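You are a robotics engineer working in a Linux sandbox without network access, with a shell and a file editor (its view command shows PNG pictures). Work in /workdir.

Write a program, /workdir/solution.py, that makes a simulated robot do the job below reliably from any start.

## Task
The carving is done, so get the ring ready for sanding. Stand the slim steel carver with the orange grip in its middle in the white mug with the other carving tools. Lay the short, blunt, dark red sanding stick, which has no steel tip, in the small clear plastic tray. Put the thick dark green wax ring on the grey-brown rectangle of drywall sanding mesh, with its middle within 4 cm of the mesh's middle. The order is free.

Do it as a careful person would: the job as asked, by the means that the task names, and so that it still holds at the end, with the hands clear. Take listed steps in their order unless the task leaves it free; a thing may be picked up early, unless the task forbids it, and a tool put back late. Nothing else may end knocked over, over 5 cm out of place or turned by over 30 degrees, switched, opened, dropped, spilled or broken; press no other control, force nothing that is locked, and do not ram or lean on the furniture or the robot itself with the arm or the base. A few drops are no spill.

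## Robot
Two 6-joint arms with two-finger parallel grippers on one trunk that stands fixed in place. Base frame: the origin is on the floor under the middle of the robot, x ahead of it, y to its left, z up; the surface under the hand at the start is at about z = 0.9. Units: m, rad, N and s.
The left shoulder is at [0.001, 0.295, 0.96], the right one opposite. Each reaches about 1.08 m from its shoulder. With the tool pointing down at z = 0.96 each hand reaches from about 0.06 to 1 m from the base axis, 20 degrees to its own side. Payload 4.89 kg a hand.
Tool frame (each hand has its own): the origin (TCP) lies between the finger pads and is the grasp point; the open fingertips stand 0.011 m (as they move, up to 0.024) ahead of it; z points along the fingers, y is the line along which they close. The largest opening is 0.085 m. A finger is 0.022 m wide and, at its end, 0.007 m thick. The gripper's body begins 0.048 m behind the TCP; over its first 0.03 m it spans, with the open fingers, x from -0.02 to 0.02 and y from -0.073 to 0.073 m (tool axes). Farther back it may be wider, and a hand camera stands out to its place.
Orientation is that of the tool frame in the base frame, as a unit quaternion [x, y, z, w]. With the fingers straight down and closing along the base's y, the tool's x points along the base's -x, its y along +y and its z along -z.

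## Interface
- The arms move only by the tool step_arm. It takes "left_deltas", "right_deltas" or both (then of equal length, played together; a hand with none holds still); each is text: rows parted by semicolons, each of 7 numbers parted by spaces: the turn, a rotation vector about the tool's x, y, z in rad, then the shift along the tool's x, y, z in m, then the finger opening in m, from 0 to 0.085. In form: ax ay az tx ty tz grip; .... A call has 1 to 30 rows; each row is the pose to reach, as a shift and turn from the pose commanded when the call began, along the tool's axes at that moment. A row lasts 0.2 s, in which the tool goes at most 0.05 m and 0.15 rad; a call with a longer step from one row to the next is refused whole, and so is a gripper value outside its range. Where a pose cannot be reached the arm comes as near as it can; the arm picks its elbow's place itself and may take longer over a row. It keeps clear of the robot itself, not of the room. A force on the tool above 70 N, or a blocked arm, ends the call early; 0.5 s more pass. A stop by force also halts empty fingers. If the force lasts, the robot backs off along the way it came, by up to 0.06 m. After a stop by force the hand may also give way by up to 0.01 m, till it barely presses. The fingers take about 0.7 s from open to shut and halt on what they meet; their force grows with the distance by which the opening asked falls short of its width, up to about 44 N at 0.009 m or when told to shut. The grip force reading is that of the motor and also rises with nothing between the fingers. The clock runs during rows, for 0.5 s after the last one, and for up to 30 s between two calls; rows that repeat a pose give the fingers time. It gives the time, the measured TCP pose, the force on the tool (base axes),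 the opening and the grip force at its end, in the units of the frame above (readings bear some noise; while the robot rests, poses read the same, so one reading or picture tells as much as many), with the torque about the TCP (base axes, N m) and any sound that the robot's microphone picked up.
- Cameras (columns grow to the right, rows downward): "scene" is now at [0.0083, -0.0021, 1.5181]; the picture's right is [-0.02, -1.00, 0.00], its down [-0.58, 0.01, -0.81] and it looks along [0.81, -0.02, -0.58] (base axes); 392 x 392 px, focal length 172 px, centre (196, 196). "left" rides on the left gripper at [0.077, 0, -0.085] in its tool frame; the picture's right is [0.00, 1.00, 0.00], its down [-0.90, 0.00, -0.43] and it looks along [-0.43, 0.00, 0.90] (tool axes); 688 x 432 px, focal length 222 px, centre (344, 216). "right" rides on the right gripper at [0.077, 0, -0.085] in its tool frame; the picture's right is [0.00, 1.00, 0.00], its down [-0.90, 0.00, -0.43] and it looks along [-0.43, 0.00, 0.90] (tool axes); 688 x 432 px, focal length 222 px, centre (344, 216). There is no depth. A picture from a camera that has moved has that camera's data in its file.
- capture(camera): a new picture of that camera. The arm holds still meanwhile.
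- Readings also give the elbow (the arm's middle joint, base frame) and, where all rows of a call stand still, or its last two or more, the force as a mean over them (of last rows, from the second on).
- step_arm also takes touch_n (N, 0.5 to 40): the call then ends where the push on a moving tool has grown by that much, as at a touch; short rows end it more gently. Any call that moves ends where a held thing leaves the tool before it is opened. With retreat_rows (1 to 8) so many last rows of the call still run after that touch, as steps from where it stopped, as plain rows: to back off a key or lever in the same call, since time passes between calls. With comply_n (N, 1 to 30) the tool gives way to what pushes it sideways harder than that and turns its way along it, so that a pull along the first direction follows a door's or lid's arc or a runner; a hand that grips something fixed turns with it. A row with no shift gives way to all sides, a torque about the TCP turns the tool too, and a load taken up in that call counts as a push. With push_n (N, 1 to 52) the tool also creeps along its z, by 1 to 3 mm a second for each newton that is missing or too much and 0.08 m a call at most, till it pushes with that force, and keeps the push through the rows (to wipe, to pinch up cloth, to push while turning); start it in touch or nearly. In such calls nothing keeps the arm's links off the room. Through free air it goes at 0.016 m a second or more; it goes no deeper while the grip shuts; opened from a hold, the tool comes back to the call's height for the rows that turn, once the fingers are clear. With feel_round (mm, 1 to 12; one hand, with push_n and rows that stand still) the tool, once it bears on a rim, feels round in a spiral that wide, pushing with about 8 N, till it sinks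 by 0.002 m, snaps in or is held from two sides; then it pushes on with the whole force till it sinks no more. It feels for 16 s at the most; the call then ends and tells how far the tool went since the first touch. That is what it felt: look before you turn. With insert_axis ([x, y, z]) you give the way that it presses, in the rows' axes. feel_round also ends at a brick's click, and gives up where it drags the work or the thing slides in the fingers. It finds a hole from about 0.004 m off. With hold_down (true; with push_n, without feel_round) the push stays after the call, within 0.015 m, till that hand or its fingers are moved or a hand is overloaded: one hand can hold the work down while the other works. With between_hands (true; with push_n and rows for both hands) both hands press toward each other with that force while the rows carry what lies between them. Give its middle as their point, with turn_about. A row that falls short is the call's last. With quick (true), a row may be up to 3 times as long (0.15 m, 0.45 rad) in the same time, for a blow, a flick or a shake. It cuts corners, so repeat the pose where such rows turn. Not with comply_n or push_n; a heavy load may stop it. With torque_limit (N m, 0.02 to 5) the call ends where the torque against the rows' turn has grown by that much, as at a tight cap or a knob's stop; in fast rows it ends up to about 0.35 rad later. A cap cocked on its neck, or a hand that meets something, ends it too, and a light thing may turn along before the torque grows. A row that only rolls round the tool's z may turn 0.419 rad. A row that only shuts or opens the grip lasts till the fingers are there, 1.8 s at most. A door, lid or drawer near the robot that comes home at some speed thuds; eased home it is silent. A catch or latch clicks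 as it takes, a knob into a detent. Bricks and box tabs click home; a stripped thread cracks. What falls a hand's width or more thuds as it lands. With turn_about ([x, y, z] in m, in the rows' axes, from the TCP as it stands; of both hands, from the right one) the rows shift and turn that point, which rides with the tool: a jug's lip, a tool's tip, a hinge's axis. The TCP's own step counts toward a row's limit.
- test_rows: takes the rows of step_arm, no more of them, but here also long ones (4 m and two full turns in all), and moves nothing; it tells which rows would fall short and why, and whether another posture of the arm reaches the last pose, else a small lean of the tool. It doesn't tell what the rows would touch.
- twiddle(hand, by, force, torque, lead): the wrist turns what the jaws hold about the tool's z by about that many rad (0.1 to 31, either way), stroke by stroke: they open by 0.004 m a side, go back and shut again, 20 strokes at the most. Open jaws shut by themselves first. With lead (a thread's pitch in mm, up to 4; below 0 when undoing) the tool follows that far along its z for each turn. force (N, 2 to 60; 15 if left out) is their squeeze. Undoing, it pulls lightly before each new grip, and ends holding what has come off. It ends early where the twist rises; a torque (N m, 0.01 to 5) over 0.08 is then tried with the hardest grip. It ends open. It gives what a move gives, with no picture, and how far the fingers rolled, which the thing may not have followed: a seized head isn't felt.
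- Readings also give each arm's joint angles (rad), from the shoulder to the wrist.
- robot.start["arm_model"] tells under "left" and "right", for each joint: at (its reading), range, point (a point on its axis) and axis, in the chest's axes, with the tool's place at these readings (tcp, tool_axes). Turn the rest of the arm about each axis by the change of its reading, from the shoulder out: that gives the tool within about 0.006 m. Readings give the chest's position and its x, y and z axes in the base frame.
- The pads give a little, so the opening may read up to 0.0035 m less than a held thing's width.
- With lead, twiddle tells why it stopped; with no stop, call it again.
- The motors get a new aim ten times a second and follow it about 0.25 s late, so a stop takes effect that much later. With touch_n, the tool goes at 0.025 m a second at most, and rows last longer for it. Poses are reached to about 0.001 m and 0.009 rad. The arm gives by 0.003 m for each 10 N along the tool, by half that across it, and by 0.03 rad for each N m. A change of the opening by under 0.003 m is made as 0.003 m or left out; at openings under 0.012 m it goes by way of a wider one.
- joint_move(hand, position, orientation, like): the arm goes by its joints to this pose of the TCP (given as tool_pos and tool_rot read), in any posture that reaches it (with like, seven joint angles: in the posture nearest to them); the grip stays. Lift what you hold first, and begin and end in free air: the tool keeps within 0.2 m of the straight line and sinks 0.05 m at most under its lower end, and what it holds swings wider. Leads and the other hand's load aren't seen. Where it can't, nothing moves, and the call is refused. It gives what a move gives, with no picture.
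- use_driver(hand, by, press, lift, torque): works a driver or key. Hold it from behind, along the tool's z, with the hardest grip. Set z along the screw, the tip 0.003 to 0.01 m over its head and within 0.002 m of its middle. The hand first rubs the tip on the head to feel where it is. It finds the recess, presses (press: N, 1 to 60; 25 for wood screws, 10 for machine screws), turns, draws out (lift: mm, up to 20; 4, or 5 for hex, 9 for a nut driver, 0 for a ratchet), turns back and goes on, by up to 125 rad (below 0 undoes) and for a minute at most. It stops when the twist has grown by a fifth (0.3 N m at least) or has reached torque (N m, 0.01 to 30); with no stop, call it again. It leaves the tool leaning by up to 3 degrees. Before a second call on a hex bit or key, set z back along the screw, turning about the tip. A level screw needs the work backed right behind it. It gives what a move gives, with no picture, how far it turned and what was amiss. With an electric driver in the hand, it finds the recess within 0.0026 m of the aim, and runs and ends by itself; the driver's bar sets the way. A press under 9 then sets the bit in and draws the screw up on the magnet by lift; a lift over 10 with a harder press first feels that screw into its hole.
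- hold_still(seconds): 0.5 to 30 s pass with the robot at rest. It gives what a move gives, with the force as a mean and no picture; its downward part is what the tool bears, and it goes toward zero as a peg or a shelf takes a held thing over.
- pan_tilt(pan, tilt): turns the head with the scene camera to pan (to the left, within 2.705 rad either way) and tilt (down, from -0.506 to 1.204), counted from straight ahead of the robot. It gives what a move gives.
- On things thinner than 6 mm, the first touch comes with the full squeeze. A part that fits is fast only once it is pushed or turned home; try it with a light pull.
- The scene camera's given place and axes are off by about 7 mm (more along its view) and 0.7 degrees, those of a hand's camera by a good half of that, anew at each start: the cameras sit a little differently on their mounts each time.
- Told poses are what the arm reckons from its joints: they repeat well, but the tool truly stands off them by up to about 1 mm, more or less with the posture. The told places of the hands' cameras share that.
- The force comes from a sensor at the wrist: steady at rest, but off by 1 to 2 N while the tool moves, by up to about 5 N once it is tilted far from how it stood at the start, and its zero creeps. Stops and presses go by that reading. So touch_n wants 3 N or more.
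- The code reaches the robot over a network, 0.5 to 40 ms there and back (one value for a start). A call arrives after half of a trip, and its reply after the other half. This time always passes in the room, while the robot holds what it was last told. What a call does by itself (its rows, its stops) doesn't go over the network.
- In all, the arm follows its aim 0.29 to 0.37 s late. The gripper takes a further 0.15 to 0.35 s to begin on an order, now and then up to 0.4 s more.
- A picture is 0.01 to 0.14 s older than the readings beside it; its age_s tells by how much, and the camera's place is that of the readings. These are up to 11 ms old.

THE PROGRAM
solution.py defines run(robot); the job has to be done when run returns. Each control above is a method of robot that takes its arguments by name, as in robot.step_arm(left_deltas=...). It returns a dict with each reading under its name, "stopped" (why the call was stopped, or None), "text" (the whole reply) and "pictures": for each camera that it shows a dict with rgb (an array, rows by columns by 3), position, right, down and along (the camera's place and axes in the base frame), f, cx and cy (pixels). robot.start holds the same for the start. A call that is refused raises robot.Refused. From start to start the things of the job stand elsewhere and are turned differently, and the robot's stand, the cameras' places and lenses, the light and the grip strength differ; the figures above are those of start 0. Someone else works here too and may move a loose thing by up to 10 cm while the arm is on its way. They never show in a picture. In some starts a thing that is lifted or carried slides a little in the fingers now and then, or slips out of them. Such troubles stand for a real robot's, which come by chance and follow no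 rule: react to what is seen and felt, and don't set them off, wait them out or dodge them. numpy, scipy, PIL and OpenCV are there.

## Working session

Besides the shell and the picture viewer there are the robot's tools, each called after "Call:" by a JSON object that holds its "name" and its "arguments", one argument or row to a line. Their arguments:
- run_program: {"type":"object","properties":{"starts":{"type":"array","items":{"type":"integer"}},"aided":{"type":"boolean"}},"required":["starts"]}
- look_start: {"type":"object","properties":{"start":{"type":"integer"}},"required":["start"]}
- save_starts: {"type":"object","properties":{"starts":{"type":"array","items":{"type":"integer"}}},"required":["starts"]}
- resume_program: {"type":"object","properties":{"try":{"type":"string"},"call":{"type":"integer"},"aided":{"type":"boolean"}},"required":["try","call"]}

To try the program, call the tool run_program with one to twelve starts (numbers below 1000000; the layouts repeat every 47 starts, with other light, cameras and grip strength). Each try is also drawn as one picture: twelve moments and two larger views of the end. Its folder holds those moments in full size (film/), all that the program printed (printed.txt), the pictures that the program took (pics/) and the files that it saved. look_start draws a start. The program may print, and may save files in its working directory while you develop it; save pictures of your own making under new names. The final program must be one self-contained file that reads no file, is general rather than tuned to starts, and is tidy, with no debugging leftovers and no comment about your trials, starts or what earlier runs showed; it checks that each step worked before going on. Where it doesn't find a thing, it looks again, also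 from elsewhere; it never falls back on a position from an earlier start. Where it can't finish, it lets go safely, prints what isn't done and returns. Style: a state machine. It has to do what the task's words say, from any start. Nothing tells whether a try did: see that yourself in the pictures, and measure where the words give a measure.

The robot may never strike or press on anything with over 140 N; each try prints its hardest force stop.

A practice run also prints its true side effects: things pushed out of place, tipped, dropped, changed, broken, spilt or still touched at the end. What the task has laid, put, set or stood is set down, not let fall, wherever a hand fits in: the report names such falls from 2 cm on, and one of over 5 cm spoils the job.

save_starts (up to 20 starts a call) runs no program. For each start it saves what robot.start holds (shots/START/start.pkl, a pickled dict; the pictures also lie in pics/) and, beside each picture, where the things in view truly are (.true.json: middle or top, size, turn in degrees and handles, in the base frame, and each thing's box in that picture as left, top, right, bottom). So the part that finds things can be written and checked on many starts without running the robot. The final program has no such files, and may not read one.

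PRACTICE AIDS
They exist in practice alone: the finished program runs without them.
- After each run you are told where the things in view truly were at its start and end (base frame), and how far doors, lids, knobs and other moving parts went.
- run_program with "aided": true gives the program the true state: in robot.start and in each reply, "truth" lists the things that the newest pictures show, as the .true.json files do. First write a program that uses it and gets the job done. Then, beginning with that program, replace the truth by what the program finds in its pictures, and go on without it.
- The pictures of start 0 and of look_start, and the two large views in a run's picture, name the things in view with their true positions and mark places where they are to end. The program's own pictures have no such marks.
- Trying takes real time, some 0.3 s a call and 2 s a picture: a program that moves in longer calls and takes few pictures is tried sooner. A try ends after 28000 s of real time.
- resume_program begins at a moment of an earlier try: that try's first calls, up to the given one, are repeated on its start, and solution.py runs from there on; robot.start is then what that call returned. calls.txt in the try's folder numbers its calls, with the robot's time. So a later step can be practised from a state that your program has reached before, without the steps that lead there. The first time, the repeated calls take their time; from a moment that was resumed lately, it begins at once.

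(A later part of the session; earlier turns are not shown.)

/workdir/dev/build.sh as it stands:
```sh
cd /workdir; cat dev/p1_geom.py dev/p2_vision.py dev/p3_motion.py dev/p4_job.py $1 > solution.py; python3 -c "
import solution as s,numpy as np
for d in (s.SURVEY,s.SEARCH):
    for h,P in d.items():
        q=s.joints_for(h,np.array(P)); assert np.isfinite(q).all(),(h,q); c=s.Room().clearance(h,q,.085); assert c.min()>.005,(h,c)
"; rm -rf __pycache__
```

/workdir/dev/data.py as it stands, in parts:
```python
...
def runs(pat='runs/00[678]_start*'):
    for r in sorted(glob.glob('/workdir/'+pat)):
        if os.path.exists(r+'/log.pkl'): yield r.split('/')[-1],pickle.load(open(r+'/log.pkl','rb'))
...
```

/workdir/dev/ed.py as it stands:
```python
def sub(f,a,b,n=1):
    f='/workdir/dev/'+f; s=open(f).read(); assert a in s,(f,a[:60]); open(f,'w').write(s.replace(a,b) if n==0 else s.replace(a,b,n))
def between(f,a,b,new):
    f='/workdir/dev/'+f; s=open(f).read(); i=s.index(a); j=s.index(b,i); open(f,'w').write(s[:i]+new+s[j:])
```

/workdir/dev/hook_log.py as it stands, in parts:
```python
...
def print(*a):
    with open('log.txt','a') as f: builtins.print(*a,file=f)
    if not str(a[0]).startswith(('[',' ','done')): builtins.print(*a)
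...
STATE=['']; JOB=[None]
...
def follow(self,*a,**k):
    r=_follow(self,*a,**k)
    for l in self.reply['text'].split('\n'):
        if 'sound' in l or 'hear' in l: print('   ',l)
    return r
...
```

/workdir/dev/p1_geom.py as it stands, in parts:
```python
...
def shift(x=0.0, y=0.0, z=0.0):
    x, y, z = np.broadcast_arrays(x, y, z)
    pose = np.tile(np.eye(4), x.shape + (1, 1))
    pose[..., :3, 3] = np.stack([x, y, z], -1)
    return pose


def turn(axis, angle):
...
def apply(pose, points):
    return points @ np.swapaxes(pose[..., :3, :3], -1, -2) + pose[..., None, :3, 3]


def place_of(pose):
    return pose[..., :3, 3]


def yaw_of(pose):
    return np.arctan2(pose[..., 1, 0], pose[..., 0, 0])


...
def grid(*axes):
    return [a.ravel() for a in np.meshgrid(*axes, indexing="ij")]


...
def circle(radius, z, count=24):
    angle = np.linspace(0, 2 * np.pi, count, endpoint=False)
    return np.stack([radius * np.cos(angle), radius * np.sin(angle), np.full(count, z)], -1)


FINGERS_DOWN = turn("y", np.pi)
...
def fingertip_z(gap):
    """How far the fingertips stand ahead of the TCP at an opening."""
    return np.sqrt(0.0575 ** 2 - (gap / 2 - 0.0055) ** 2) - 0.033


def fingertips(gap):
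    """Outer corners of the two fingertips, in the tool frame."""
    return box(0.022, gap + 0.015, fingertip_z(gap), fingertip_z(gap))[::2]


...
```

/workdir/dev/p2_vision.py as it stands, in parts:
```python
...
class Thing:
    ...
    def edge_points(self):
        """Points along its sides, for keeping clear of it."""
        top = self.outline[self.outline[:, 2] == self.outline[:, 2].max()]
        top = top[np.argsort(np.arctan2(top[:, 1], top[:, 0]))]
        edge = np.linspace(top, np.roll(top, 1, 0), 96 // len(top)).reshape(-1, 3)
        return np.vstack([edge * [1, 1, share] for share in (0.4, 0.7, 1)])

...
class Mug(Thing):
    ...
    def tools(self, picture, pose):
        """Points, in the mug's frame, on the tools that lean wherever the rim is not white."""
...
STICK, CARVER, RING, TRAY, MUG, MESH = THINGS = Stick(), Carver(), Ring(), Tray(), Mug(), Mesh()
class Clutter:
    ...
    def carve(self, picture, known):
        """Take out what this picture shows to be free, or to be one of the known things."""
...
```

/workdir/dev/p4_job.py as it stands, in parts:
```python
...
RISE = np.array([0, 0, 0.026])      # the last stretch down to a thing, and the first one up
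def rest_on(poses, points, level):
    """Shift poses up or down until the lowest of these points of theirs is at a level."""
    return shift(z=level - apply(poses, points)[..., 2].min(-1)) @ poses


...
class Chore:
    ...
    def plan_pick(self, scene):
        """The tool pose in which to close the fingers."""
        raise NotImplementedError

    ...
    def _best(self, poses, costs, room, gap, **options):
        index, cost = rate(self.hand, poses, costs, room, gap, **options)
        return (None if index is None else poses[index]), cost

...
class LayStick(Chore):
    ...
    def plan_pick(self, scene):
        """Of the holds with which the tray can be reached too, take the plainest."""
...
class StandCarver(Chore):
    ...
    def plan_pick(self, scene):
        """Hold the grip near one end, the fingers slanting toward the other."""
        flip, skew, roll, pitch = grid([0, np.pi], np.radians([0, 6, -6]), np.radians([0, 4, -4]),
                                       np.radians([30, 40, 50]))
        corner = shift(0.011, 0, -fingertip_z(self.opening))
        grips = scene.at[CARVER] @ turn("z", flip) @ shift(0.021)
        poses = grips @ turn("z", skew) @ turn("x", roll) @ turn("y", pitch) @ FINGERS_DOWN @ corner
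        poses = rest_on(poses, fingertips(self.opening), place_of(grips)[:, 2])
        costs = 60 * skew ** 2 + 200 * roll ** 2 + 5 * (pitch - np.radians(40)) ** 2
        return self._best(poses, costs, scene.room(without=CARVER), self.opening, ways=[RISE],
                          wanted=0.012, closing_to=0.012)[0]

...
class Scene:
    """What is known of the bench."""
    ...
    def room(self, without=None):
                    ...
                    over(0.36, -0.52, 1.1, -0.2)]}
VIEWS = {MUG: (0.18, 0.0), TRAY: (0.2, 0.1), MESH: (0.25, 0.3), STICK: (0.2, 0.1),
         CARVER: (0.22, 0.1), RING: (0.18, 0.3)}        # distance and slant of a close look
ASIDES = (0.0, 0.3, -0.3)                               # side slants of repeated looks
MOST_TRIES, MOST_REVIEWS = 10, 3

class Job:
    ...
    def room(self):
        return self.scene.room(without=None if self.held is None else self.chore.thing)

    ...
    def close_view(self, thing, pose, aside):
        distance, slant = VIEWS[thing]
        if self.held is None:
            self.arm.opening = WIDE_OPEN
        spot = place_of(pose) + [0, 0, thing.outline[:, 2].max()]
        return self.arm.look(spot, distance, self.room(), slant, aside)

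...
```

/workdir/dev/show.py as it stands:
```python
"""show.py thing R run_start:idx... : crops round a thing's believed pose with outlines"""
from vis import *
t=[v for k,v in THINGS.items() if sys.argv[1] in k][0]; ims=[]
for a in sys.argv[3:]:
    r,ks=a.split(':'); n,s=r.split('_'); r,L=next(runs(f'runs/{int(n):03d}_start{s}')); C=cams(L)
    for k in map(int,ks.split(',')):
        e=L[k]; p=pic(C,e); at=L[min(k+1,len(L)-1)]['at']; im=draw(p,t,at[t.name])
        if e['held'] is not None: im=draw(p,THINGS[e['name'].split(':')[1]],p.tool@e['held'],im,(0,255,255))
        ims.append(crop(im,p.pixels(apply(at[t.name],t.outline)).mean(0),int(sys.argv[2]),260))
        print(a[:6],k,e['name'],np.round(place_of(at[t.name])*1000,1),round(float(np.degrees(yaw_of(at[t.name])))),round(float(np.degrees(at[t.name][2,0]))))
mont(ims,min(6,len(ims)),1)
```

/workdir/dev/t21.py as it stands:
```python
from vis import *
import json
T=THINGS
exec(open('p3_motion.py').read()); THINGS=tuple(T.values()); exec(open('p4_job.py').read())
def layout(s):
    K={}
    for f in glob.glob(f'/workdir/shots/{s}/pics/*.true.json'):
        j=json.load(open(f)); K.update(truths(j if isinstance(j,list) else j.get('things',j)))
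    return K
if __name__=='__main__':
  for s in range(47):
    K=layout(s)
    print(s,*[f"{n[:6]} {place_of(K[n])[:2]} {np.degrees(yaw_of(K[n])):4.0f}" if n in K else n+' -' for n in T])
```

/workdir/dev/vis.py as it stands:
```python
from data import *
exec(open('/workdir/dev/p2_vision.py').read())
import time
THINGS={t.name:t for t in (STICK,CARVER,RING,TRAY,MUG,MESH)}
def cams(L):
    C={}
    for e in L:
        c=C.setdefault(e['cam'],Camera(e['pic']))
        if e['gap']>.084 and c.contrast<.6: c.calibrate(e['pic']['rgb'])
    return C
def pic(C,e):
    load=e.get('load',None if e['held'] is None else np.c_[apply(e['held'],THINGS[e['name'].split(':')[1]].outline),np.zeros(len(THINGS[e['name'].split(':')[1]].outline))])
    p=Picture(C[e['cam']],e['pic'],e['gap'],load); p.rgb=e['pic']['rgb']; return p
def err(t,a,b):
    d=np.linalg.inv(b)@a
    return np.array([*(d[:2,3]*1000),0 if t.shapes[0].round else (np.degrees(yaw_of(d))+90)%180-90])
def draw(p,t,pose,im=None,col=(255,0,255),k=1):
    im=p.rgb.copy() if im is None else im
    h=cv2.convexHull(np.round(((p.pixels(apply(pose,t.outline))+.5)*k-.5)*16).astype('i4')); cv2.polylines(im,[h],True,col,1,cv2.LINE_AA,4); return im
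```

```bash
cd /workdir/dev; export OMP_NUM_THREADS=1; python3 show.py carver 110 14_130:25,26,29 14_131:22,23,26; cp a.png b.png; python3 show.py stick 90 14_107:11,12,13,18,19,20; grep -n -i "stop" ../runs/014_start107/calls.txt | head; sed -n 40,56p ../runs/014_start107/calls.txt | cut -c1-160; python3 - <<'E'
from vis import *
r,L=next(runs('runs/014_start107'))
for k in (12,13,14,20):
    for t in L[k]['truth']:
        if t['name'] in('clear box','sanding stick') and t.get('centre',t.get('top'))[2]>.85: print(k,L[k]['name'],t['name'],t.get('centre',t.get('top')),t['yaw'],t.get('foot_top_z'))
E
```

```text
14_130 25 prepare:carver [ 806.  -134.5  900. ] 10 0
14_130 26 prepare:carver [ 805.2 -134.8  899.8] 9 0
14_130 29 prepare:carver [ 804.7 -134.9  897.4] 10 0
14_131 22 prepare:carver [ 520.2 -319.4  900. ] 4 0
14_131 23 prepare:carver [ 519.9 -318.5  898.5] 4 0
14_131 26 prepare:carver [ 519.5 -319.   899.7] 4 0
14_107 11 prepare:sanding stick [ 924.4 -256.6  911. ] 47 0
14_107 12 prepare:sanding stick [ 925.1 -255.9  914.4] 48 15
14_107 13 approach:sanding stick [ 921.8 -254.   900. ] -132 0
14_107 18 prepare:sanding stick [ 919.8 -250.4  911. ] 52 0
14_107 19 prepare:sanding stick [ 920.  -251.   913.5] 46 13
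14_107 20 approach:sanding stick [ 919.5 -250.5  913.5] 46 13
40 79.5 s capture
41 87.8 s step_arm
42 90.9 s step_arm
43 90.9 s capture
44 92.4 s step_arm
45 95.7 s step_arm
46 96.8 s step_arm
47 99.3 s step_arm
48 101.5 s step_arm
49 103.3 s step_arm
50 103.3 s capture
51 110.7 s step_arm
52 113.0 s step_arm
53 113.0 s capture
54 114.9 s step_arm
55 114.9 s capture
56 117.2 s step_arm
12 prepare:sanding stick sanding stick [0.924, -0.258, 0.92] 19.0 [0.904, 0.935]
12 prepare:sanding stick clear box [0.909, -0.269, 0.904] -161.0 None
13 approach:sanding stick sanding stick [0.924, -0.258, 0.92] 19.0 [0.904, 0.935]
13 approach:sanding stick clear box [0.909, -0.269, 0.904] -161.0 None
14 check:sanding stick sanding stick [0.919, -0.253, 0.919] 40.0 [0.904, 0.934]
14 check:sanding stick clear box [0.908, -0.266, 0.904] -159.0 None
20 approach:sanding stick sanding stick [0.919, -0.253, 0.919] 40.0 [0.904, 0.934]
20 approach:sanding stick clear box [0.908, -0.266, 0.904] -159.0 None
```

View /workdir/dev/b.png

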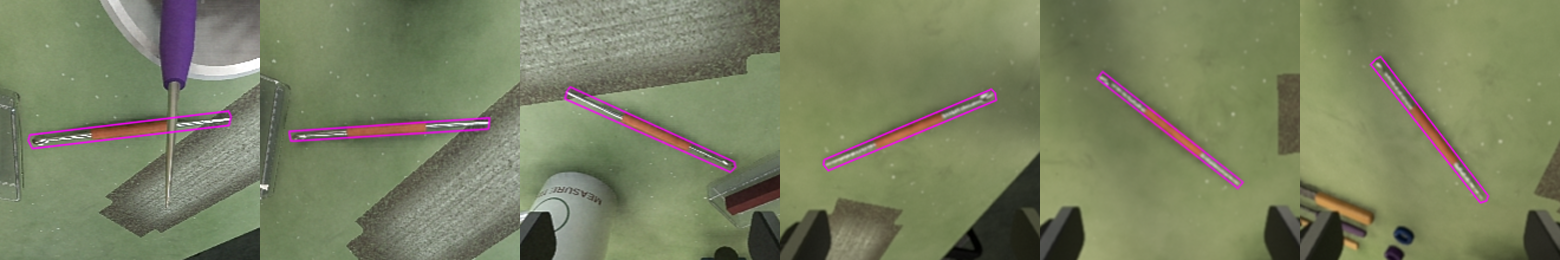

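View /workdir/dev/a.png

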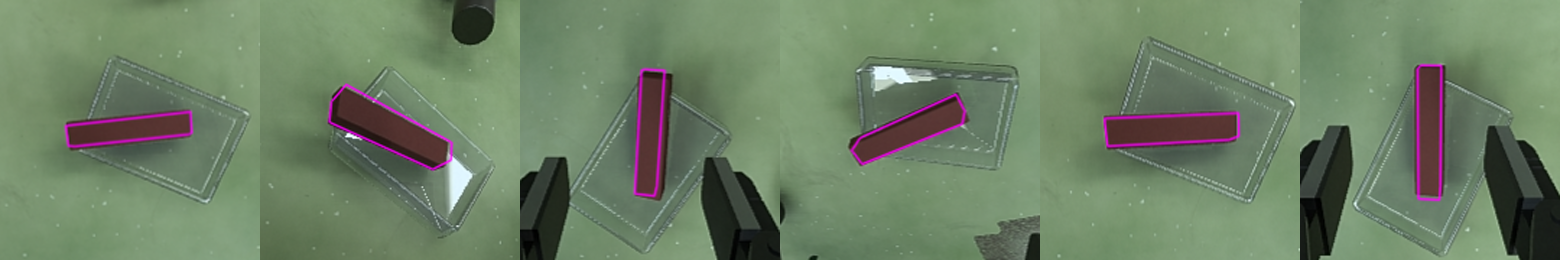

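```bash
cd /workdir/dev; export OMP_NUM_THREADS=1; python3 - <<'E'
from ed import *
sub('hook_log.py','''    for l in self.reply['text']''','''    if r and 'as much as' not in r: print('STOP',STATE[0],r,np.round(self.reply[self.hand+'_wrist_force']),round(self.gap,4))
    for l in self.reply['text']''')
E
cat > t23.py <<'E'
from t21 import *
import vis
def replay(pat,upto):
    r,L=next(runs('runs/'+pat)); C=cams(L); sc=Scene()
    for k,e in enumerate(L[:upto]):
        at={T[n]:P for n,P in L[max(k+1,5)]['at'].items()}
        if e['name'][:2] in('su','pr','ch'): sc.clutter.carve(pic(C,e),at)
        if k==4: sc.mug_tools=MUG.tools(pic(C,e),at[MUG])
    sc.at=at; return sc,L,C
if __name__=='__main__':
  for pat,k in(('014_start130',27),('014_start131',24)):
    sc,L,C=replay(pat,k); c=StandCarver(); print(sc.at[CARVER]*1000,c.plan_pick(sc) is not None)
    P=sc.room(without=CARVER).tree.data; d=np.linalg.norm(P-place_of(sc.at[CARVER]),axis=1); print(P[np.argsort(d)[:3]]*1000)
    print({t.name:np.round(place_of(p)*1000) for t,p in sc.at.items()})
E
python3 t23.py
```

```text
[[ 987.48 -157.74    0.    805.15]
 [ 157.74  987.48    0.   -134.8 ]
 [   0.      0.   1000.    899.82]
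 [   0.      0.      0.   1000.  ]] False
[[ 801.12 -175.35  930.  ]
 [ 790.93 -174.69  930.  ]
 [ 811.12 -177.34  930.  ]]
{'sanding stick': array([ 917., -119.,  904.]), 'mug': array([ 791., -253.,  900.]), 'carver': array([ 805., -135.,  900.]), 'mesh': array([726., -94., 900.]), 'tray': array([ 916., -118.,  900.])}
[[ 998.    -63.29    0.    519.92]
 [  63.29  998.      0.   -318.51]
 [   0.      0.   1000.    898.49]
 [   0.      0.      0.   1000.  ]] False
[[ 643.16 -325.24  930.  ]
 [ 643.82 -315.06  930.  ]
 [ 643.82 -335.42  930.  ]]
{'sanding stick': array([ 957., -187.,  902.]), 'mug': array([ 721., -325.,  900.]), 'carver': array([ 520., -319.,  898.]), 'mesh': array([ 658., -164.,  900.]), 'tray': array([ 958., -187.,  900.])}
```

```bash
cd /workdir/dev; export OMP_NUM_THREADS=1; cat > t24.py <<'E'
from t21 import *
rng=np.random.default_rng(0)
def plan(sc,skews,rolls,pitches,backs=[0]):
    self=StandCarver()
    flip, skew, roll, pitch, back = grid([0, np.pi], np.radians(skews), np.radians(rolls), np.radians(pitches),backs)
    corner = shift(0.011, 0, -fingertip_z(self.opening))
    grips = sc.at[CARVER] @ turn("z", flip) @ shift(0.021)
    poses = grips @ turn("z", skew) @ turn("x", roll) @ turn("y", pitch) @ FINGERS_DOWN @ corner@turn('z',back)
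    poses = rest_on(poses, fingertips(self.opening), place_of(grips)[:, 2])
    costs = 60 * skew ** 2 + 200 * roll ** 2 + 5 * (pitch - np.radians(40)) ** 2+back
    return self._best(poses, costs, sc.room(without=CARVER), self.opening, ways=[RISE], wanted=0.012, closing_to=0.012)[0] is not None
O=[([0,6,-6],[0,4,-4],[30,40,50]),([0,6,-6,13,-13],[0,4,-4],[30,40,50]),([0,6,-6,13,-13],[0,4,-4],[20,30,40,50]),([0,6,-6,13,-13,20,-20],[0,4,-4,9,-9],[20,30,40,50]),([0,6,-6,13,-13,20,-20],[0,4,-4,9,-9],[10,20,30,40,50]),([0,6,-6,13,-13],[0,4,-4],[20,30,40,50],[0,np.pi])]
for which in('move','drop'):
  R=[]
  for s in range(47):
    K=layout(s)
    for rep in range(12):
        sc=Scene.__new__(Scene); sc.clutter=type('c',(),dict(points=np.zeros((0,3)))); sc.beside_ring=np.zeros((0,3)); sc.mug_tools=circle(.057,.141,48); sc.at={T[k]:K[k] for k in T if k in K}
        for _ in range(100):
            d=rng.uniform(.04,.1); a=rng.uniform(0,6.3)
            if which=='drop': P=shift(*(rng.uniform(0,1)*(place_of(K['mug'])-place_of(K['carver']))+[*rng.normal(0,.05,2),0]))@K['carver']@turn('z',a)
            else: P=shift(d*np.cos(a),d*np.sin(a))@K['carver']@turn('z',rng.uniform(-.3,.3))
            if sc.room(without=CARVER).tree.query(apply(P,CARVER.edge_points()))[0].min()>.005: break
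        sc.at[CARVER]=P; R.append([plan(sc,*o) for o in O])
        if not R[-1][3]: print(which,s,(place_of(P)-place_of(K['mug']))[:2],round(np.degrees(yaw_of(P)))%180)
  print(which,len(R),len(R)-np.sum(R,0))
E
timeout 570 python3 t24.py | tail -40
```

```text
move 564 [0 0 0 0 0 0]
drop 0 [ 0.02 -0.09] 9
drop 0 [-0.08  0.01] 94
drop 0 [ 0.01 -0.06] 0
drop 1 [-0.07 -0.05] 119
drop 6 [-0.05  0.01] 74
drop 7 [ 0.07 -0.07] 178
drop 7 [-0.01 -0.07] 14
drop 8 [ 0.01 -0.07] 19
drop 9 [-0.07  0.02] 49
drop 10 [ 0.06 -0.03] 32
drop 10 [-0.06 -0.03] 122
drop 10 [-0.05  0.05] 52
drop 14 [-0.05 -0.  ] 83
drop 15 [-0.   -0.06] 157
drop 17 [-0.04 -0.06] 111
drop 19 [0.02 0.04] 154
drop 19 [0.07 0.05] 118
drop 20 [ 0.07 -0.05] 12
drop 22 [-0.07  0.03] 66
drop 24 [-0.    0.07] 177
drop 25 [-0.05 -0.03] 116
drop 27 [-0.04 -0.03] 145
drop 29 [-0.05  0.04] 28
drop 33 [-0.04 -0.05] 162
drop 34 [-0.02 -0.05] 145
drop 35 [ 0.1  -0.02] 35
drop 36 [-0.01  0.05] 9
drop 37 [-0.02 -0.07] 148
drop 37 [-0.03 -0.05] 144
drop 39 [-0.05  0.03] 30
drop 41 [-0.03 -0.07] 137
drop 44 [-0.06  0.04] 61
drop 46 [-0.01 -0.07] 8
drop 564 [39 37 35 33 32 35]
```

```bash
cd /workdir/dev; export OMP_NUM_THREADS=1; python3 - <<'E'
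from ed import *
f='p4_job.py'
sub(f,'''grid([0, np.pi], np.radians([0, 6, -6]), np.radians([0, 4, -4]),
                                       np.radians([30, 40, 50]))''','''grid([0, np.pi], np.radians([0, 6, -6, 13, -13]),
                                       np.radians([0, 4, -4]), np.radians([20, 30, 40, 50]))''')
sub(f,'''5 * (pitch - np.radians(40)) ** 2''','''160 * (pitch - np.radians(40)) ** 4''')
between(f,'VIEWS = {MUG','MOST_TRIES, MOST','''# A close look's distance and outward slant, and how much it takes of the slant aside.
VIEWS = {MUG: (0.18, 0.0, 0.3), TRAY: (0.2, 0.1, 1), MESH: (0.25, 0.3, 1), STICK: (0.2, 0.1, 1),
         CARVER: (0.22, 0.1, 1), RING: (0.18, 0.3, 1)}
ASIDES = (0.0, 0.3, -0.3)       # slants aside of repeated looks
''')
sub(f,'distance, slant = VIEWS[thing]','distance, slant, share = VIEWS[thing]')
sub(f,'self.room(), slant, aside)','self.room(), slant, share * aside)')
E
python3 t23.py | grep -E "True|False"; cd ..; sh dev/build.sh "dev/hook_log.py"
```

```text
 [   0.      0.      0.   1000.  ]] True
 [   0.      0.      0.   1000.  ]] True
```

Call:
{"name": "run_program", "arguments": {
  "starts": [155,165,169,164,180,167,149,172],
  "aided": true
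}}

```text
start 155: the program ran to its end; ended at 216 s after 92 calls; force stops 0; side effects: none; picture: runs/015_start155/film.png
truly, at the start (base frame, m): spoon carver middle [0.61, -0.497, 0.904], turned -162.0 degrees; mug top [0.863, -0.325, 0.906], turned -135.0 degrees; sanding stick middle [0.869, 0.048, 0.908], turned -15.0 degrees; clear box top [1.087, -0.206, 0.904], turned -133.0 degrees; wax ring blank middle [1.032, 0.37, 0.902], turned -115.0 degrees; drywall sanding screen middle [0.799, -0.162, 0.9], its own corners [[0.828, -0.063, 0.9], [0.702, -0.198, 0.9], [0.77, -0.261, 0.9], [0.896, -0.127, 0.9]], 100% lying open
truly, at the end (base frame, m): mug top [0.863, -0.325, 0.906], turned -135.0 degrees; sanding stick middle [1.099, -0.216, 0.912], turned -38.0 degrees; clear box top [1.088, -0.205, 0.904], turned -133.0 degrees; wax ring blank middle [0.798, -0.163, 0.907], turned -150.0 degrees; drywall sanding screen middle [0.799, -0.162, 0.9], its own corners [[0.828, -0.063, 0.9], [0.702, -0.198, 0.9], [0.77, -0.261, 0.9], [0.896, -0.127, 0.9]], 100% lying open; flat wax file middle [0.655, -0.54, 0.906], turned -133.0 degrees; wax tablet middle [0.538, -0.679, 0.906], turned -127.0 degrees; round file middle [0.688, -0.564, 0.906], turned -134.0 degrees; wax stock drawer middle [0.581, -0.53, 0.777], slid to 0.0 (shut 0.0, open 0.34); wax ring blank middle [0.76, -0.442, 0.904], turned -135.0 degrees; bench brush middle [0.711, -0.597, 0.909], turned -135.0 degrees; scale power button middle [0.443, -0.778, 0.919], slid to -0.0 (shut 0.0, open 0.002); wax ring blank middle [0.789, -0.484, 0.906], turned -135.0 degrees
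truly, parts that move: wax stock drawer slides from 0 (shut) to 340 (open) mm: 0 at the start, 0 to 0 on the way, 0 at the end; top stack drawer slides from 0 (shut) to 340 (open) mm: 0 at the start, 0 to 0 on the way, 0 at the end; vice screw turns from 0 (shut) to 3060 (open) degrees: 0 at the start, 0 to 0 on the way, 0 at the end; ball bur turns from 0 (shut) to 360 (open) degrees: 0 at the start, 0 to 0 on the way, 0 at the end; vice jaw slides from 0 (shut) to 34 (open) mm: 0 at the start, 0 to 0 on the way, 0 at the end; pencil drawer slides from 0 (shut) to 280 (open) mm: 0 at the start, 0 to 0 on the way, 0 at the end; thumb screw turns from 0 (shut) to 360 (open) degrees: 0 at the start, 0 to 0 on the way, 0 at the end; small right drawer slides from 0 (shut) to 220 (open) mm: 0 at the start, 0 to 0 on the way, 0 at the end

start 165: the program ran to its end; ended at 225 s after 102 calls; force stops 0; side effects: none; picture: runs/015_start165/film.png
truly, at the start (base frame, m): spoon carver middle [0.583, -0.149, 0.904], turned -140.0 degrees; mug top [0.827, -0.29, 0.906], turned -135.0 degrees; sanding stick middle [0.89, 0.002, 0.908], turned 2.0 degrees; clear box top [1.088, -0.2, 0.904], turned -27.0 degrees; wax ring blank middle [0.997, 0.405, 0.902], turned -115.0 degrees; drywall sanding screen middle [0.764, -0.127, 0.9], its own corners [[0.792, -0.028, 0.9], [0.667, -0.163, 0.9], [0.735, -0.226, 0.9], [0.86, -0.092, 0.9]], 100% lying open; flat wax file middle [0.62, -0.505, 0.906], turned -133.0 degrees; wax ring blank middle [0.725, -0.407, 0.904], turned -135.0 degrees; round file middle [0.652, -0.528, 0.906], turned -134.0 degrees; wax carver middle [0.818, -0.306, 0.972], turned -121.0 degrees; wax carver middle [0.812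, -0.284, 0.972], turned -116.0 degrees; wax ring blank middle [0.753, -0.449, 0.906], turned -135.0 degrees; wax carver middle [0.842, -0.296, 0.972], turned -115.0 degrees; bench brush middle [0.675, -0.562, 0.909], turned -135.0 degrees; tool mug middle [0.814, -0.303, 0.948], turned -135.0 degrees; wax carver middle [0.837, -0.276, 0.973], turned -117.0 degrees
truly, at the end (base frame, m): spoon carver middle [0.833, -0.28, 0.975], turned 122.0 degrees; mug top [0.828, -0.287, 0.906], turned -137.0 degrees; clear box top [1.089, -0.2, 0.904], turned -27.0 degrees; wax ring blank middle [0.763, -0.129, 0.907], turned -157.0 degrees; drywall sanding screen middle [0.764, -0.127, 0.9], its own corners [[0.792, -0.028, 0.9], [0.667, -0.163, 0.9], [0.735, -0.226, 0.9], [0.86, -0.092, 0.9]], 100% lying open; flat wax file middle [0.62, -0.505, 0.906], turned -133.0 degrees; wax tablet middle [0.502, -0.643, 0.906], turned -127.0 degrees; round file middle [0.652, -0.528, 0.906], turned -134.0 degrees; bench brush middle [0.675, -0.562, 0.909], turned -135.0 degrees; wax ring blank middle [0.725, -0.407, 0.904], turned -135.0 degrees; wax stock drawer middle [0.546, -0.494, 0.777], slid to 0.0 (shut 0.0, open 0.34); scale power button middle [0.407, -0.742, 0.919], slid to -0.0 (shut 0.0, open 0.002); wax ring blank middle [0.753, -0.449, 0.906], turned -135.0 degrees; wax pen middle [0.691, -0.652, 0.92], turned -135.0 degrees; polish tin middle [0.516, -0.757, 0.908], turned -135.0 degrees; wax pen rest middle [0.68, -0.664, 0.911], turned -135.0 degrees
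truly, parts that move: wax stock drawer slides from 0 (shut) to 340 (open) mm: 0 at the start, 0 to 0 on the way, 0 at the end; vice screw turns from 0 (shut) to 3060 (open) degrees: 0 at the start, 0 to 0 on the way, 0 at the end; vice jaw slides from 0 (shut) to 34 (open) mm: 0 at the start, 0 to 0 on the way, 0 at the end; top stack drawer slides from 0 (shut) to 340 (open) mm: 0 at the start, 0 to 0 on the way, 0 at the end; ball bur turns from 0 (shut) to 360 (open) degrees: 0 at the start, 0 to 0 on the way, 0 at the end; ball bur turns from 0 (shut) to 360 (open) degrees: 0 at the start, 0 to 0 on the way, 0 at the end; pencil drawer slides from 0 (shut) to 280 (open) mm: 0 at the start, 0 to 0 on the way, 0 at the end; small right drawer slides from 0 (shut) to 220 (open) mm: 0 at the start, 0 to 0 on the way, 0 at the end

start 169: the program ran to its end; ended at 205 s after 92 calls; force stops 0; side effects: none; picture: runs/015_start169/film.png
truly, at the start (base frame, m): spoon carver middle [0.445, -0.354, 0.904], turned -117.0 degrees; mug top [0.827, -0.29, 0.906], turned -135.0 degrees; sanding stick middle [0.718, -0.078, 0.908], turned 117.0 degrees; clear box top [1.068, -0.151, 0.904], turned -88.0 degrees; wax ring blank middle [0.997, 0.405, 0.902], turned -115.0 degrees; drywall sanding screen middle [0.764, -0.127, 0.9], its own corners [[0.792, -0.028, 0.9], [0.667, -0.163, 0.9], [0.735, -0.226, 0.9], [0.86, -0.092, 0.9]], 100% lying open; flat wax file middle [0.62, -0.505, 0.906], turned -133.0 degrees; wax ring blank middle [0.725, -0.406, 0.904], turned -135.0 degrees; wax carver middle [0.818, -0.306, 0.972], turned -121.0 degrees; wax carver middle [0.812, -0.283, 0.972], turned -116.0 degrees; wax carver middle [0.842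, -0.296, 0.972], turned -115.0 degrees; wax carver middle [0.837, -0.276, 0.973], turned -117.0 degrees; tool mug middle [0.814, -0.303, 0.948], turned -135.0 degrees; round file middle [0.652, -0.528, 0.906], turned -134.0 degrees; wax ring blank middle [0.753, -0.449, 0.906], turned -135.0 degrees
truly, at the end (base frame, m): spoon carver middle [0.83, -0.282, 0.976], turned 120.0 degrees; mug top [0.827, -0.29, 0.906], turned -135.0 degrees; sanding stick middle [1.078, -0.154, 0.912], turned 165.0 degrees; clear box top [1.067, -0.151, 0.904], turned -89.0 degrees; wax ring blank middle [0.765, -0.128, 0.907], turned -142.0 degrees; drywall sanding screen middle [0.764, -0.127, 0.9], its own corners [[0.792, -0.028, 0.9], [0.667, -0.163, 0.9], [0.735, -0.226, 0.9], [0.86, -0.092, 0.9]], 100% lying open; flat wax file middle [0.62, -0.505, 0.906], turned -133.0 degrees; wax tablet middle [0.502, -0.643, 0.906], turned -127.0 degrees; round file middle [0.652, -0.528, 0.906], turned -134.0 degrees; bench brush middle [0.675, -0.562, 0.909], turned -135.0 degrees; wax ring blank middle [0.725, -0.406, 0.904], turned -135.0 degrees; wax stock drawer middle [0.546, -0.494, 0.777], slid to 0.0 (shut 0.0, open 0.34); scale power button middle [0.407, -0.742, 0.919], slid to -0.0 (shut 0.0, open 0.002); wax ring blank middle [0.753, -0.449, 0.906], turned -135.0 degrees; wax pen middle [0.691, -0.652, 0.92], turned -135.0 degrees; polish tin middle [0.516, -0.757, 0.908], turned -135.0 degrees
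truly, parts that move: wax stock drawer slides from 0 (shut) to 340 (open) mm: 0 at the start, 0 to 0 on the way, 0 at the end; vice screw turns from 0 (shut) to 3060 (open) degrees: 0 at the start, 0 to 0 on the way, 0 at the end; ball bur turns from 0 (shut) to 360 (open) degrees: 0 at the start, 0 to 0 on the way, 0 at the end; vice jaw slides from 0 (shut) to 34 (open) mm: 0 at the start, 0 to 0 on the way, 0 at the end; end drawer slides from 0 (shut) to 340 (open) mm: 0 at the start, 0 to 0 on the way, 0 at the end; scale power button slides from 0 (shut) to 2 (open) mm: -0 at the start, -0 to -0 on the way, -0 at the end; tare button slides from 0 (shut) to 2 (open) mm: -0 at the start, -0 to -0 on the way, -0 at the end; top stack drawer slides from 0 (shut) to 340 (open) mm: 0 at the start, 0 to 0 on the way, 0 at the end

start 164: the program ran to its end; ended at 209 s after 95 calls; force stops 0; side effects: none; picture: runs/015_start164/film.png
truly, at the start (base frame, m): spoon carver middle [0.598, -0.292, 0.904], turned -8.0 degrees; mug top [0.827, -0.361, 0.906], turned -135.0 degrees; sanding stick middle [0.867, -0.013, 0.908], turned 180.0 degrees; clear box top [1.066, -0.214, 0.904], turned -75.0 degrees; wax ring blank middle [0.997, 0.335, 0.902], turned -115.0 degrees; drywall sanding screen middle [0.764, -0.198, 0.9], its own corners [[0.792, -0.099, 0.9], [0.667, -0.234, 0.9], [0.735, -0.297, 0.9], [0.86, -0.162, 0.9]], 100% lying open; flat wax file middle [0.62, -0.575, 0.906], turned -133.0 degrees; wax ring blank middle [0.725, -0.477, 0.904], turned -135.0 degrees; round file middle [0.652, -0.599, 0.906], turned -134.0 degrees; wax carver middle [0.818, -0.376, 0.972], turned -121.0 degrees; wax carver middle [0.812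, -0.354, 0.972], turned -116.0 degrees; wax ring blank middle [0.753, -0.52, 0.906], turned -135.0 degrees; wax carver middle [0.842, -0.367, 0.972], turned -115.0 degrees; wax carver middle [0.837, -0.347, 0.973], turned -117.0 degrees; tool mug middle [0.814, -0.374, 0.948], turned -135.0 degrees; bench brush middle [0.675, -0.633, 0.909], turned -135.0 degrees
truly, at the end (base frame, m): mug top [0.826, -0.359, 0.906], turned -133.0 degrees; sanding stick middle [1.076, -0.21, 0.912], turned 13.0 degrees; clear box top [1.066, -0.214, 0.904], turned -75.0 degrees; wax ring blank middle [0.764, -0.198, 0.907], turned -140.0 degrees; drywall sanding screen middle [0.764, -0.198, 0.9], its own corners [[0.792, -0.099, 0.9], [0.667, -0.234, 0.9], [0.735, -0.297, 0.9], [0.86, -0.162, 0.9]], 100% lying open; flat wax file middle [0.62, -0.575, 0.906], turned -133.0 degrees; round file middle [0.652, -0.599, 0.906], turned -134.0 degrees; wax ring blank middle [0.725, -0.477, 0.904], turned -135.0 degrees; wax tablet middle [0.502, -0.714, 0.906], turned -127.0 degrees; wax stock drawer middle [0.546, -0.565, 0.777], slid to 0.0 (shut 0.0, open 0.34); bench brush middle [0.675, -0.633, 0.909], turned -135.0 degrees; wax ring blank middle [0.753, -0.52, 0.906], turned -135.0 degrees; tool mug middle [0.813, -0.372, 0.948], turned -133.0 degrees
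truly, parts that move: top stack drawer slides from 0 (shut) to 340 (open) mm: 0 at the start, 0 to 0 on the way, 0 at the end; vice screw turns from 0 (shut) to 3060 (open) degrees: 0 at the start, 0 to 0 on the way, 0 at the end; ball bur turns from 0 (shut) to 360 (open) degrees: 0 at the start, 0 to 0 on the way, 0 at the end; vice jaw slides from 0 (shut) to 34 (open) mm: 0 at the start, 0 to 0 on the way, 0 at the end; pencil drawer slides from 0 (shut) to 280 (open) mm: 0 at the start, 0 to 0 on the way, 0 at the end; thumb screw turns from 0 (shut) to 360 (open) degrees: 0 at the start, 0 to 0 on the way, 0 at the end; small right drawer slides from 0 (shut) to 220 (open) mm: 0 at the start, 0 to 0 on the way, 0 at the end; wax stock drawer slides from 0 (shut) to 340 (open) mm: 0 at the start, 0 to 0 on the way, 0 at the end

start 180: the program ran to its end; ended at 205 s after 90 calls; force stops 0; side effects: none; picture: runs/015_start180/film.png
truly, at the start (base frame, m): spoon carver middle [0.635, -0.344, 0.904], turned -33.0 degrees; mug top [0.827, -0.36, 0.906], turned -135.0 degrees; sanding stick middle [0.96, -0.12, 0.908], turned 58.0 degrees; clear box top [1.066, -0.23, 0.904], turned 92.0 degrees; wax ring blank middle [0.997, 0.335, 0.902], turned -115.0 degrees; drywall sanding screen middle [0.764, -0.198, 0.9], its own corners [[0.792, -0.099, 0.9], [0.667, -0.233, 0.9], [0.735, -0.297, 0.9], [0.86, -0.162, 0.9]], 100% lying open; flat wax file middle [0.62, -0.575, 0.906], turned -133.0 degrees; wax ring blank middle [0.725, -0.477, 0.904], turned -135.0 degrees; wax carver middle [0.818, -0.376, 0.972], turned -121.0 degrees; wax carver middle [0.812, -0.354, 0.972], turned -116.0 degrees
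truly, at the end (base frame, m): mug top [0.827, -0.36, 0.906], turned -135.0 degrees; sanding stick middle [1.083, -0.23, 0.912], turned 178.0 degrees; clear box top [1.066, -0.23, 0.904], turned 92.0 degrees; wax ring blank middle [0.763, -0.198, 0.907], turned -141.0 degrees; drywall sanding screen middle [0.764, -0.198, 0.9], its own corners [[0.792, -0.099, 0.9], [0.667, -0.233, 0.9], [0.735, -0.297, 0.9], [0.86, -0.162, 0.9]], 100% lying open; flat wax file middle [0.62, -0.575, 0.906], turned -133.0 degrees; round file middle [0.652, -0.599, 0.906], turned -134.0 degrees; wax ring blank middle [0.725, -0.477, 0.904], turned -135.0 degrees; wax tablet middle [0.502, -0.714, 0.906], turned -127.0 degrees; wax stock drawer middle [0.546, -0.565, 0.777], slid to 0.0 (shut 0.0, open 0.34); bench brush middle [0.675, -0.633, 0.909], turned -135.0 degrees; wax ring blank middle [0.753, -0.52, 0.906], turned -135.0 degrees; tool mug middle [0.814, -0.374, 0.948], turned -135.0 degrees
truly, parts that move: top stack drawer slides from 0 (shut) to 340 (open) mm: 0 at the start, 0 to 0 on the way, 0 at the end; vice screw turns from 0 (shut) to 3060 (open) degrees: 0 at the start, 0 to 0 on the way, 0 at the end; ball bur turns from 0 (shut) to 360 (open) degrees: 0 at the start, 0 to 0 on the way, 0 at the end; vice jaw slides from 0 (shut) to 34 (open) mm: 0 at the start, 0 to 0 on the way, 0 at the end; pencil drawer slides from 0 (shut) to 280 (open) mm: 0 at the start, 0 to 0 on the way, 0 at the end; small right drawer slides from 0 (shut) to 220 (open) mm: 0 at the start, 0 to 0 on the way, 0 at the end; ball bur turns from 0 (shut) to 360 (open) degrees: 0 at the start, 0 to 0 on the way, 0 at the end; wax stock drawer slides from 0 (shut) to 340 (open) mm: 0 at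 the start, 0 to 0 on the way, 0 at the end

start 167: the program ran to its end; ended at 206 s after 94 calls; force stops 0; side effects: none; picture: runs/015_start167/film.png
truly, at the start (base frame, m): spoon carver middle [0.626, -0.358, 0.904], turned 13.0 degrees; mug top [0.863, -0.325, 0.906], turned -135.0 degrees; sanding stick middle [0.866, 0.038, 0.908], turned 94.0 degrees; clear box top [1.051, -0.156, 0.904], turned 83.0 degrees; drywall sanding screen middle [0.799, -0.162, 0.9], its own corners [[0.828, -0.063, 0.9], [0.702, -0.198, 0.9], [0.77, -0.261, 0.9], [0.896, -0.127, 0.9]], 100% lying open; flat wax file middle [0.655, -0.54, 0.906], turned -133.0 degrees; wax ring blank middle [0.76, -0.442, 0.904], turned -135.0 degrees; round file middle [0.688, -0.564, 0.906], turned -134.0 degrees; tool mug middle [0.85, -0.338, 0.948], turned -135.0 degrees
truly, at the end (base frame, m): mug top [0.863, -0.325, 0.906], turned -135.0 degrees; sanding stick middle [1.053, -0.157, 0.912], turned 148.0 degrees; clear box top [1.048, -0.155, 0.904], turned 83.0 degrees; wax ring blank middle [0.799, -0.163, 0.907], turned -150.0 degrees; drywall sanding screen middle [0.799, -0.162, 0.9], its own corners [[0.828, -0.063, 0.9], [0.702, -0.198, 0.9], [0.77, -0.261, 0.9], [0.896, -0.127, 0.9]], 100% lying open; flat wax file middle [0.655, -0.54, 0.906], turned -133.0 degrees; wax tablet middle [0.538, -0.679, 0.906], turned -127.0 degrees; round file middle [0.688, -0.564, 0.906], turned -134.0 degrees; wax stock drawer middle [0.581, -0.53, 0.777], slid to 0.0 (shut 0.0, open 0.34); wax ring blank middle [0.76, -0.442, 0.904], turned -135.0 degrees; bench brush middle [0.711, -0.597, 0.909], turned -135.0 degrees; scale power button middle [0.443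, -0.778, 0.919], slid to -0.0 (shut 0.0, open 0.002); wax ring blank middle [0.789, -0.484, 0.906], turned -135.0 degrees
truly, parts that move: wax stock drawer slides from 0 (shut) to 340 (open) mm: 0 at the start, 0 to 0 on the way, 0 at the end; top stack drawer slides from 0 (shut) to 340 (open) mm: 0 at the start, 0 to 0 on the way, 0 at the end; vice screw turns from 0 (shut) to 3060 (open) degrees: 0 at the start, 0 to 0 on the way, 0 at the end; vice jaw slides from 0 (shut) to 34 (open) mm: 0 at the start, 0 to 0 on the way, 0 at the end; ball bur turns from 0 (shut) to 360 (open) degrees: 0 at the start, 0 to 0 on the way, 0 at the end; pencil drawer slides from 0 (shut) to 280 (open) mm: 0 at the start, 0 to 0 on the way, 0 at the end; thumb screw turns from 0 (shut) to 360 (open) degrees: 0 at the start, 0 to 0 on the way, 0 at the end; small right drawer slides from 0 (shut) to 220 (open) mm: 0 at the start, 0 to 0 on the way, 0 at the end

start 149: the program ran to its end; ended at 218 s after 103 calls; force stops 0; side effects: none; picture: runs/015_start149/film.png
truly, at the start (base frame, m): spoon carver middle [0.534, -0.471, 0.904], turned 156.0 degrees; mug top [0.827, -0.361, 0.906], turned -135.0 degrees; sanding stick middle [0.89, -0.031, 0.908], turned 135.0 degrees; clear box top [1.05, -0.193, 0.904], turned 44.0 degrees; wax ring blank middle [0.997, 0.335, 0.902], turned -115.0 degrees; drywall sanding screen middle [0.764, -0.198, 0.9], its own corners [[0.792, -0.099, 0.9], [0.667, -0.234, 0.9], [0.735, -0.297, 0.9], [0.86, -0.162, 0.9]], 100% lying open; wax carver middle [0.818, -0.376, 0.972], turned -121.0 degrees; wax carver middle [0.812, -0.354, 0.972], turned -116.0 degrees; wax ring blank middle [0.725, -0.477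, 0.904], turned -135.0 degrees; wax carver middle [0.842, -0.367, 0.972], turned -115.0 degrees; flat wax file middle [0.62, -0.575, 0.906], turned -133.0 degrees; wax carver middle [0.837, -0.347, 0.973], turned -117.0 degrees; tool mug middle [0.814, -0.374, 0.948], turned -135.0 degrees; round file middle [0.652, -0.599, 0.906], turned -134.0 degrees; wax ring blank middle [0.753, -0.52, 0.906], turned -135.0 degrees
truly, at the end (base frame, m): spoon carver middle [0.83, -0.347, 0.975], turned 139.0 degrees; mug top [0.825, -0.355, 0.906], turned -133.0 degrees; sanding stick middle [1.048, -0.193, 0.912], turned 146.0 degrees; clear box top [1.046, -0.19, 0.904], turned 44.0 degrees; wax ring blank middle [0.765, -0.199, 0.907], turned -141.0 degrees; drywall sanding screen middle [0.764, -0.198, 0.9], its own corners [[0.792, -0.099, 0.9], [0.667, -0.234, 0.9], [0.735, -0.297, 0.9], [0.86, -0.162, 0.9]], 100% lying open; flat wax file middle [0.62, -0.575, 0.906], turned -133.0 degrees; round file middle [0.652, -0.599, 0.906], turned -134.0 degrees; wax ring blank middle [0.725, -0.477, 0.904], turned -135.0 degrees; wax tablet middle [0.502, -0.714, 0.906], turned -127.0 degrees; wax stock drawer middle [0.546, -0.565, 0.777], slid to 0.0 (shut 0.0, open 0.34); bench brush middle [0.675, -0.633, 0.909], turned -135.0 degrees; wax ring blank middle [0.753, -0.52, 0.906], turned -135.0 degrees; wax carver middle [0.815, -0.371, 0.972], turned -121.0 degrees; tool mug middle [0.812, -0.369, 0.948], turned -133.0 degrees; wax carver middle [0.84, -0.361, 0.972], turned -111.0 degrees
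truly, parts that move: top stack drawer slides from 0 (shut) to 340 (open) mm: 0 at the start, 0 to 0 on the way, 0 at the end; vice screw turns from 0 (shut) to 3060 (open) degrees: 0 at the start, 0 to 0 on the way, 0 at the end; ball bur turns from 0 (shut) to 360 (open) degrees: 0 at the start, 0 to 0 on the way, 0 at the end; vice jaw slides from 0 (shut) to 34 (open) mm: 0 at the start, 0 to 0 on the way, 0 at the end; pencil drawer slides from 0 (shut) to 280 (open) mm: 0 at the start, 0 to 0 on the way, 0 at the end; small right drawer slides from 0 (shut) to 220 (open) mm: 0 at the start, 0 to 0 on the way, 0 at the end; thumb screw turns from 0 (shut) to 360 (open) degrees: 0 at the start, 0 to 0 on the way, 0 at the end; wax stock drawer slides from 0 (shut) to 340 (open) mm: 0 at the start, 0 to 0 on the way, 0 at the end

start 172: the program ran to its end; ended at 211 s after 91 calls; force stops 0; side effects: none; picture: runs/015_start172/film.png
truly, at the start (base frame, m): spoon carver middle [0.464, -0.311, 0.904], turned -34.0 degrees; mug top [0.792, -0.254, 0.906], turned -135.0 degrees; sanding stick middle [0.837, 0.008, 0.908], turned -167.0 degrees; clear box top [1.044, -0.179, 0.904], turned -44.0 degrees; wax ring blank middle [0.961, 0.441, 0.902], turned -115.0 degrees; drywall sanding screen middle [0.728, -0.092, 0.9], its own corners [[0.757, 0.007, 0.9], [0.632, -0.127, 0.9], [0.7, -0.191, 0.9], [0.825, -0.056, 0.9]], 100% lying open; wax carver middle [0.782, -0.27, 0.972], turned -121.0 degrees; wax carver middle [0.777, -0.248, 0.972], turned -116.0 degrees; wax ring blank middle [0.69, -0.371, 0.904], turned -135.0 degrees; wax carver middle [0.806, -0.261, 0.972], turned -115.0 degrees; flat wax file middle [0.584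, -0.469, 0.906], turned -133.0 degrees; wax carver middle [0.802, -0.24, 0.973], turned -117.0 degrees; tool mug middle [0.779, -0.268, 0.948], turned -135.0 degrees; round file middle [0.617, -0.493, 0.906], turned -134.0 degrees; wax ring blank middle [0.718, -0.414, 0.906], turned -135.0 degrees; bench brush middle [0.64, -0.527, 0.909], turned -135.0 degrees
truly, at the end (base frame, m): spoon carver middle [0.794, -0.248, 0.976], turned -71.0 degrees; mug top [0.792, -0.254, 0.906], turned -135.0 degrees; sanding stick middle [1.048, -0.174, 0.912], turned 48.0 degrees; clear box top [1.045, -0.179, 0.904], turned -44.0 degrees; wax ring blank middle [0.729, -0.09, 0.907], turned -143.0 degrees; drywall sanding screen middle [0.728, -0.092, 0.9], its own corners [[0.757, 0.007, 0.9], [0.632, -0.127, 0.9], [0.7, -0.191, 0.9], [0.825, -0.056, 0.9]], 100% lying open; flat wax file middle [0.584, -0.469, 0.906], turned -133.0 degrees; wax tablet middle [0.467, -0.608, 0.906], turned -127.0 degrees; round file middle [0.617, -0.493, 0.906], turned -134.0 degrees; bench brush middle [0.64, -0.527, 0.909], turned -135.0 degrees; wax ring blank middle [0.69, -0.371, 0.904], turned -135.0 degrees; wax stock drawer middle [0.511, -0.459, 0.777], slid to 0.0 (shut 0.0, open 0.34); wax ring blank middle [0.718, -0.414, 0.906], turned -135.0 degrees; scale power button middle [0.372, -0.707, 0.919], slid to -0.0 (shut 0.0, open 0.002); wax pen middle [0.656, -0.617, 0.92], turned -135.0 degrees; wax pen rest middle [0.645, -0.628, 0.911], turned -135.0 degrees
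truly, parts that move: wax stock drawer slides from 0 (shut) to 340 (open) mm: 0 at the start, 0 to 0 on the way, 0 at the end; scale power button slides from 0 (shut) to 2 (open) mm: -0 at the start, -0 to -0 on the way, -0 at the end; micromotor dial turns from 0 (shut) to 180 (open) degrees: 0 at the start, 0 to 0 on the way, 0 at the end; ball bur turns from 0 (shut) to 360 (open) degrees: 0 at the start, 0 to 0 on the way, 0 at the end; vice screw turns from 0 (shut) to 3060 (open) degrees: 0 at the start, 0 to 0 on the way, 0 at the end; vice jaw slides from 0 (shut) to 34 (open) mm: 0 at the start, 0 to 0 on the way, 0 at the end; top stack drawer slides from 0 (shut) to 340 (open) mm: 0 at the start, 0 to 0 on the way, 0 at the end; pencil drawer slides from 0 (shut) to 280 (open) mm: 0 at the start, 0 to 0 on the way, 0 at the end
```

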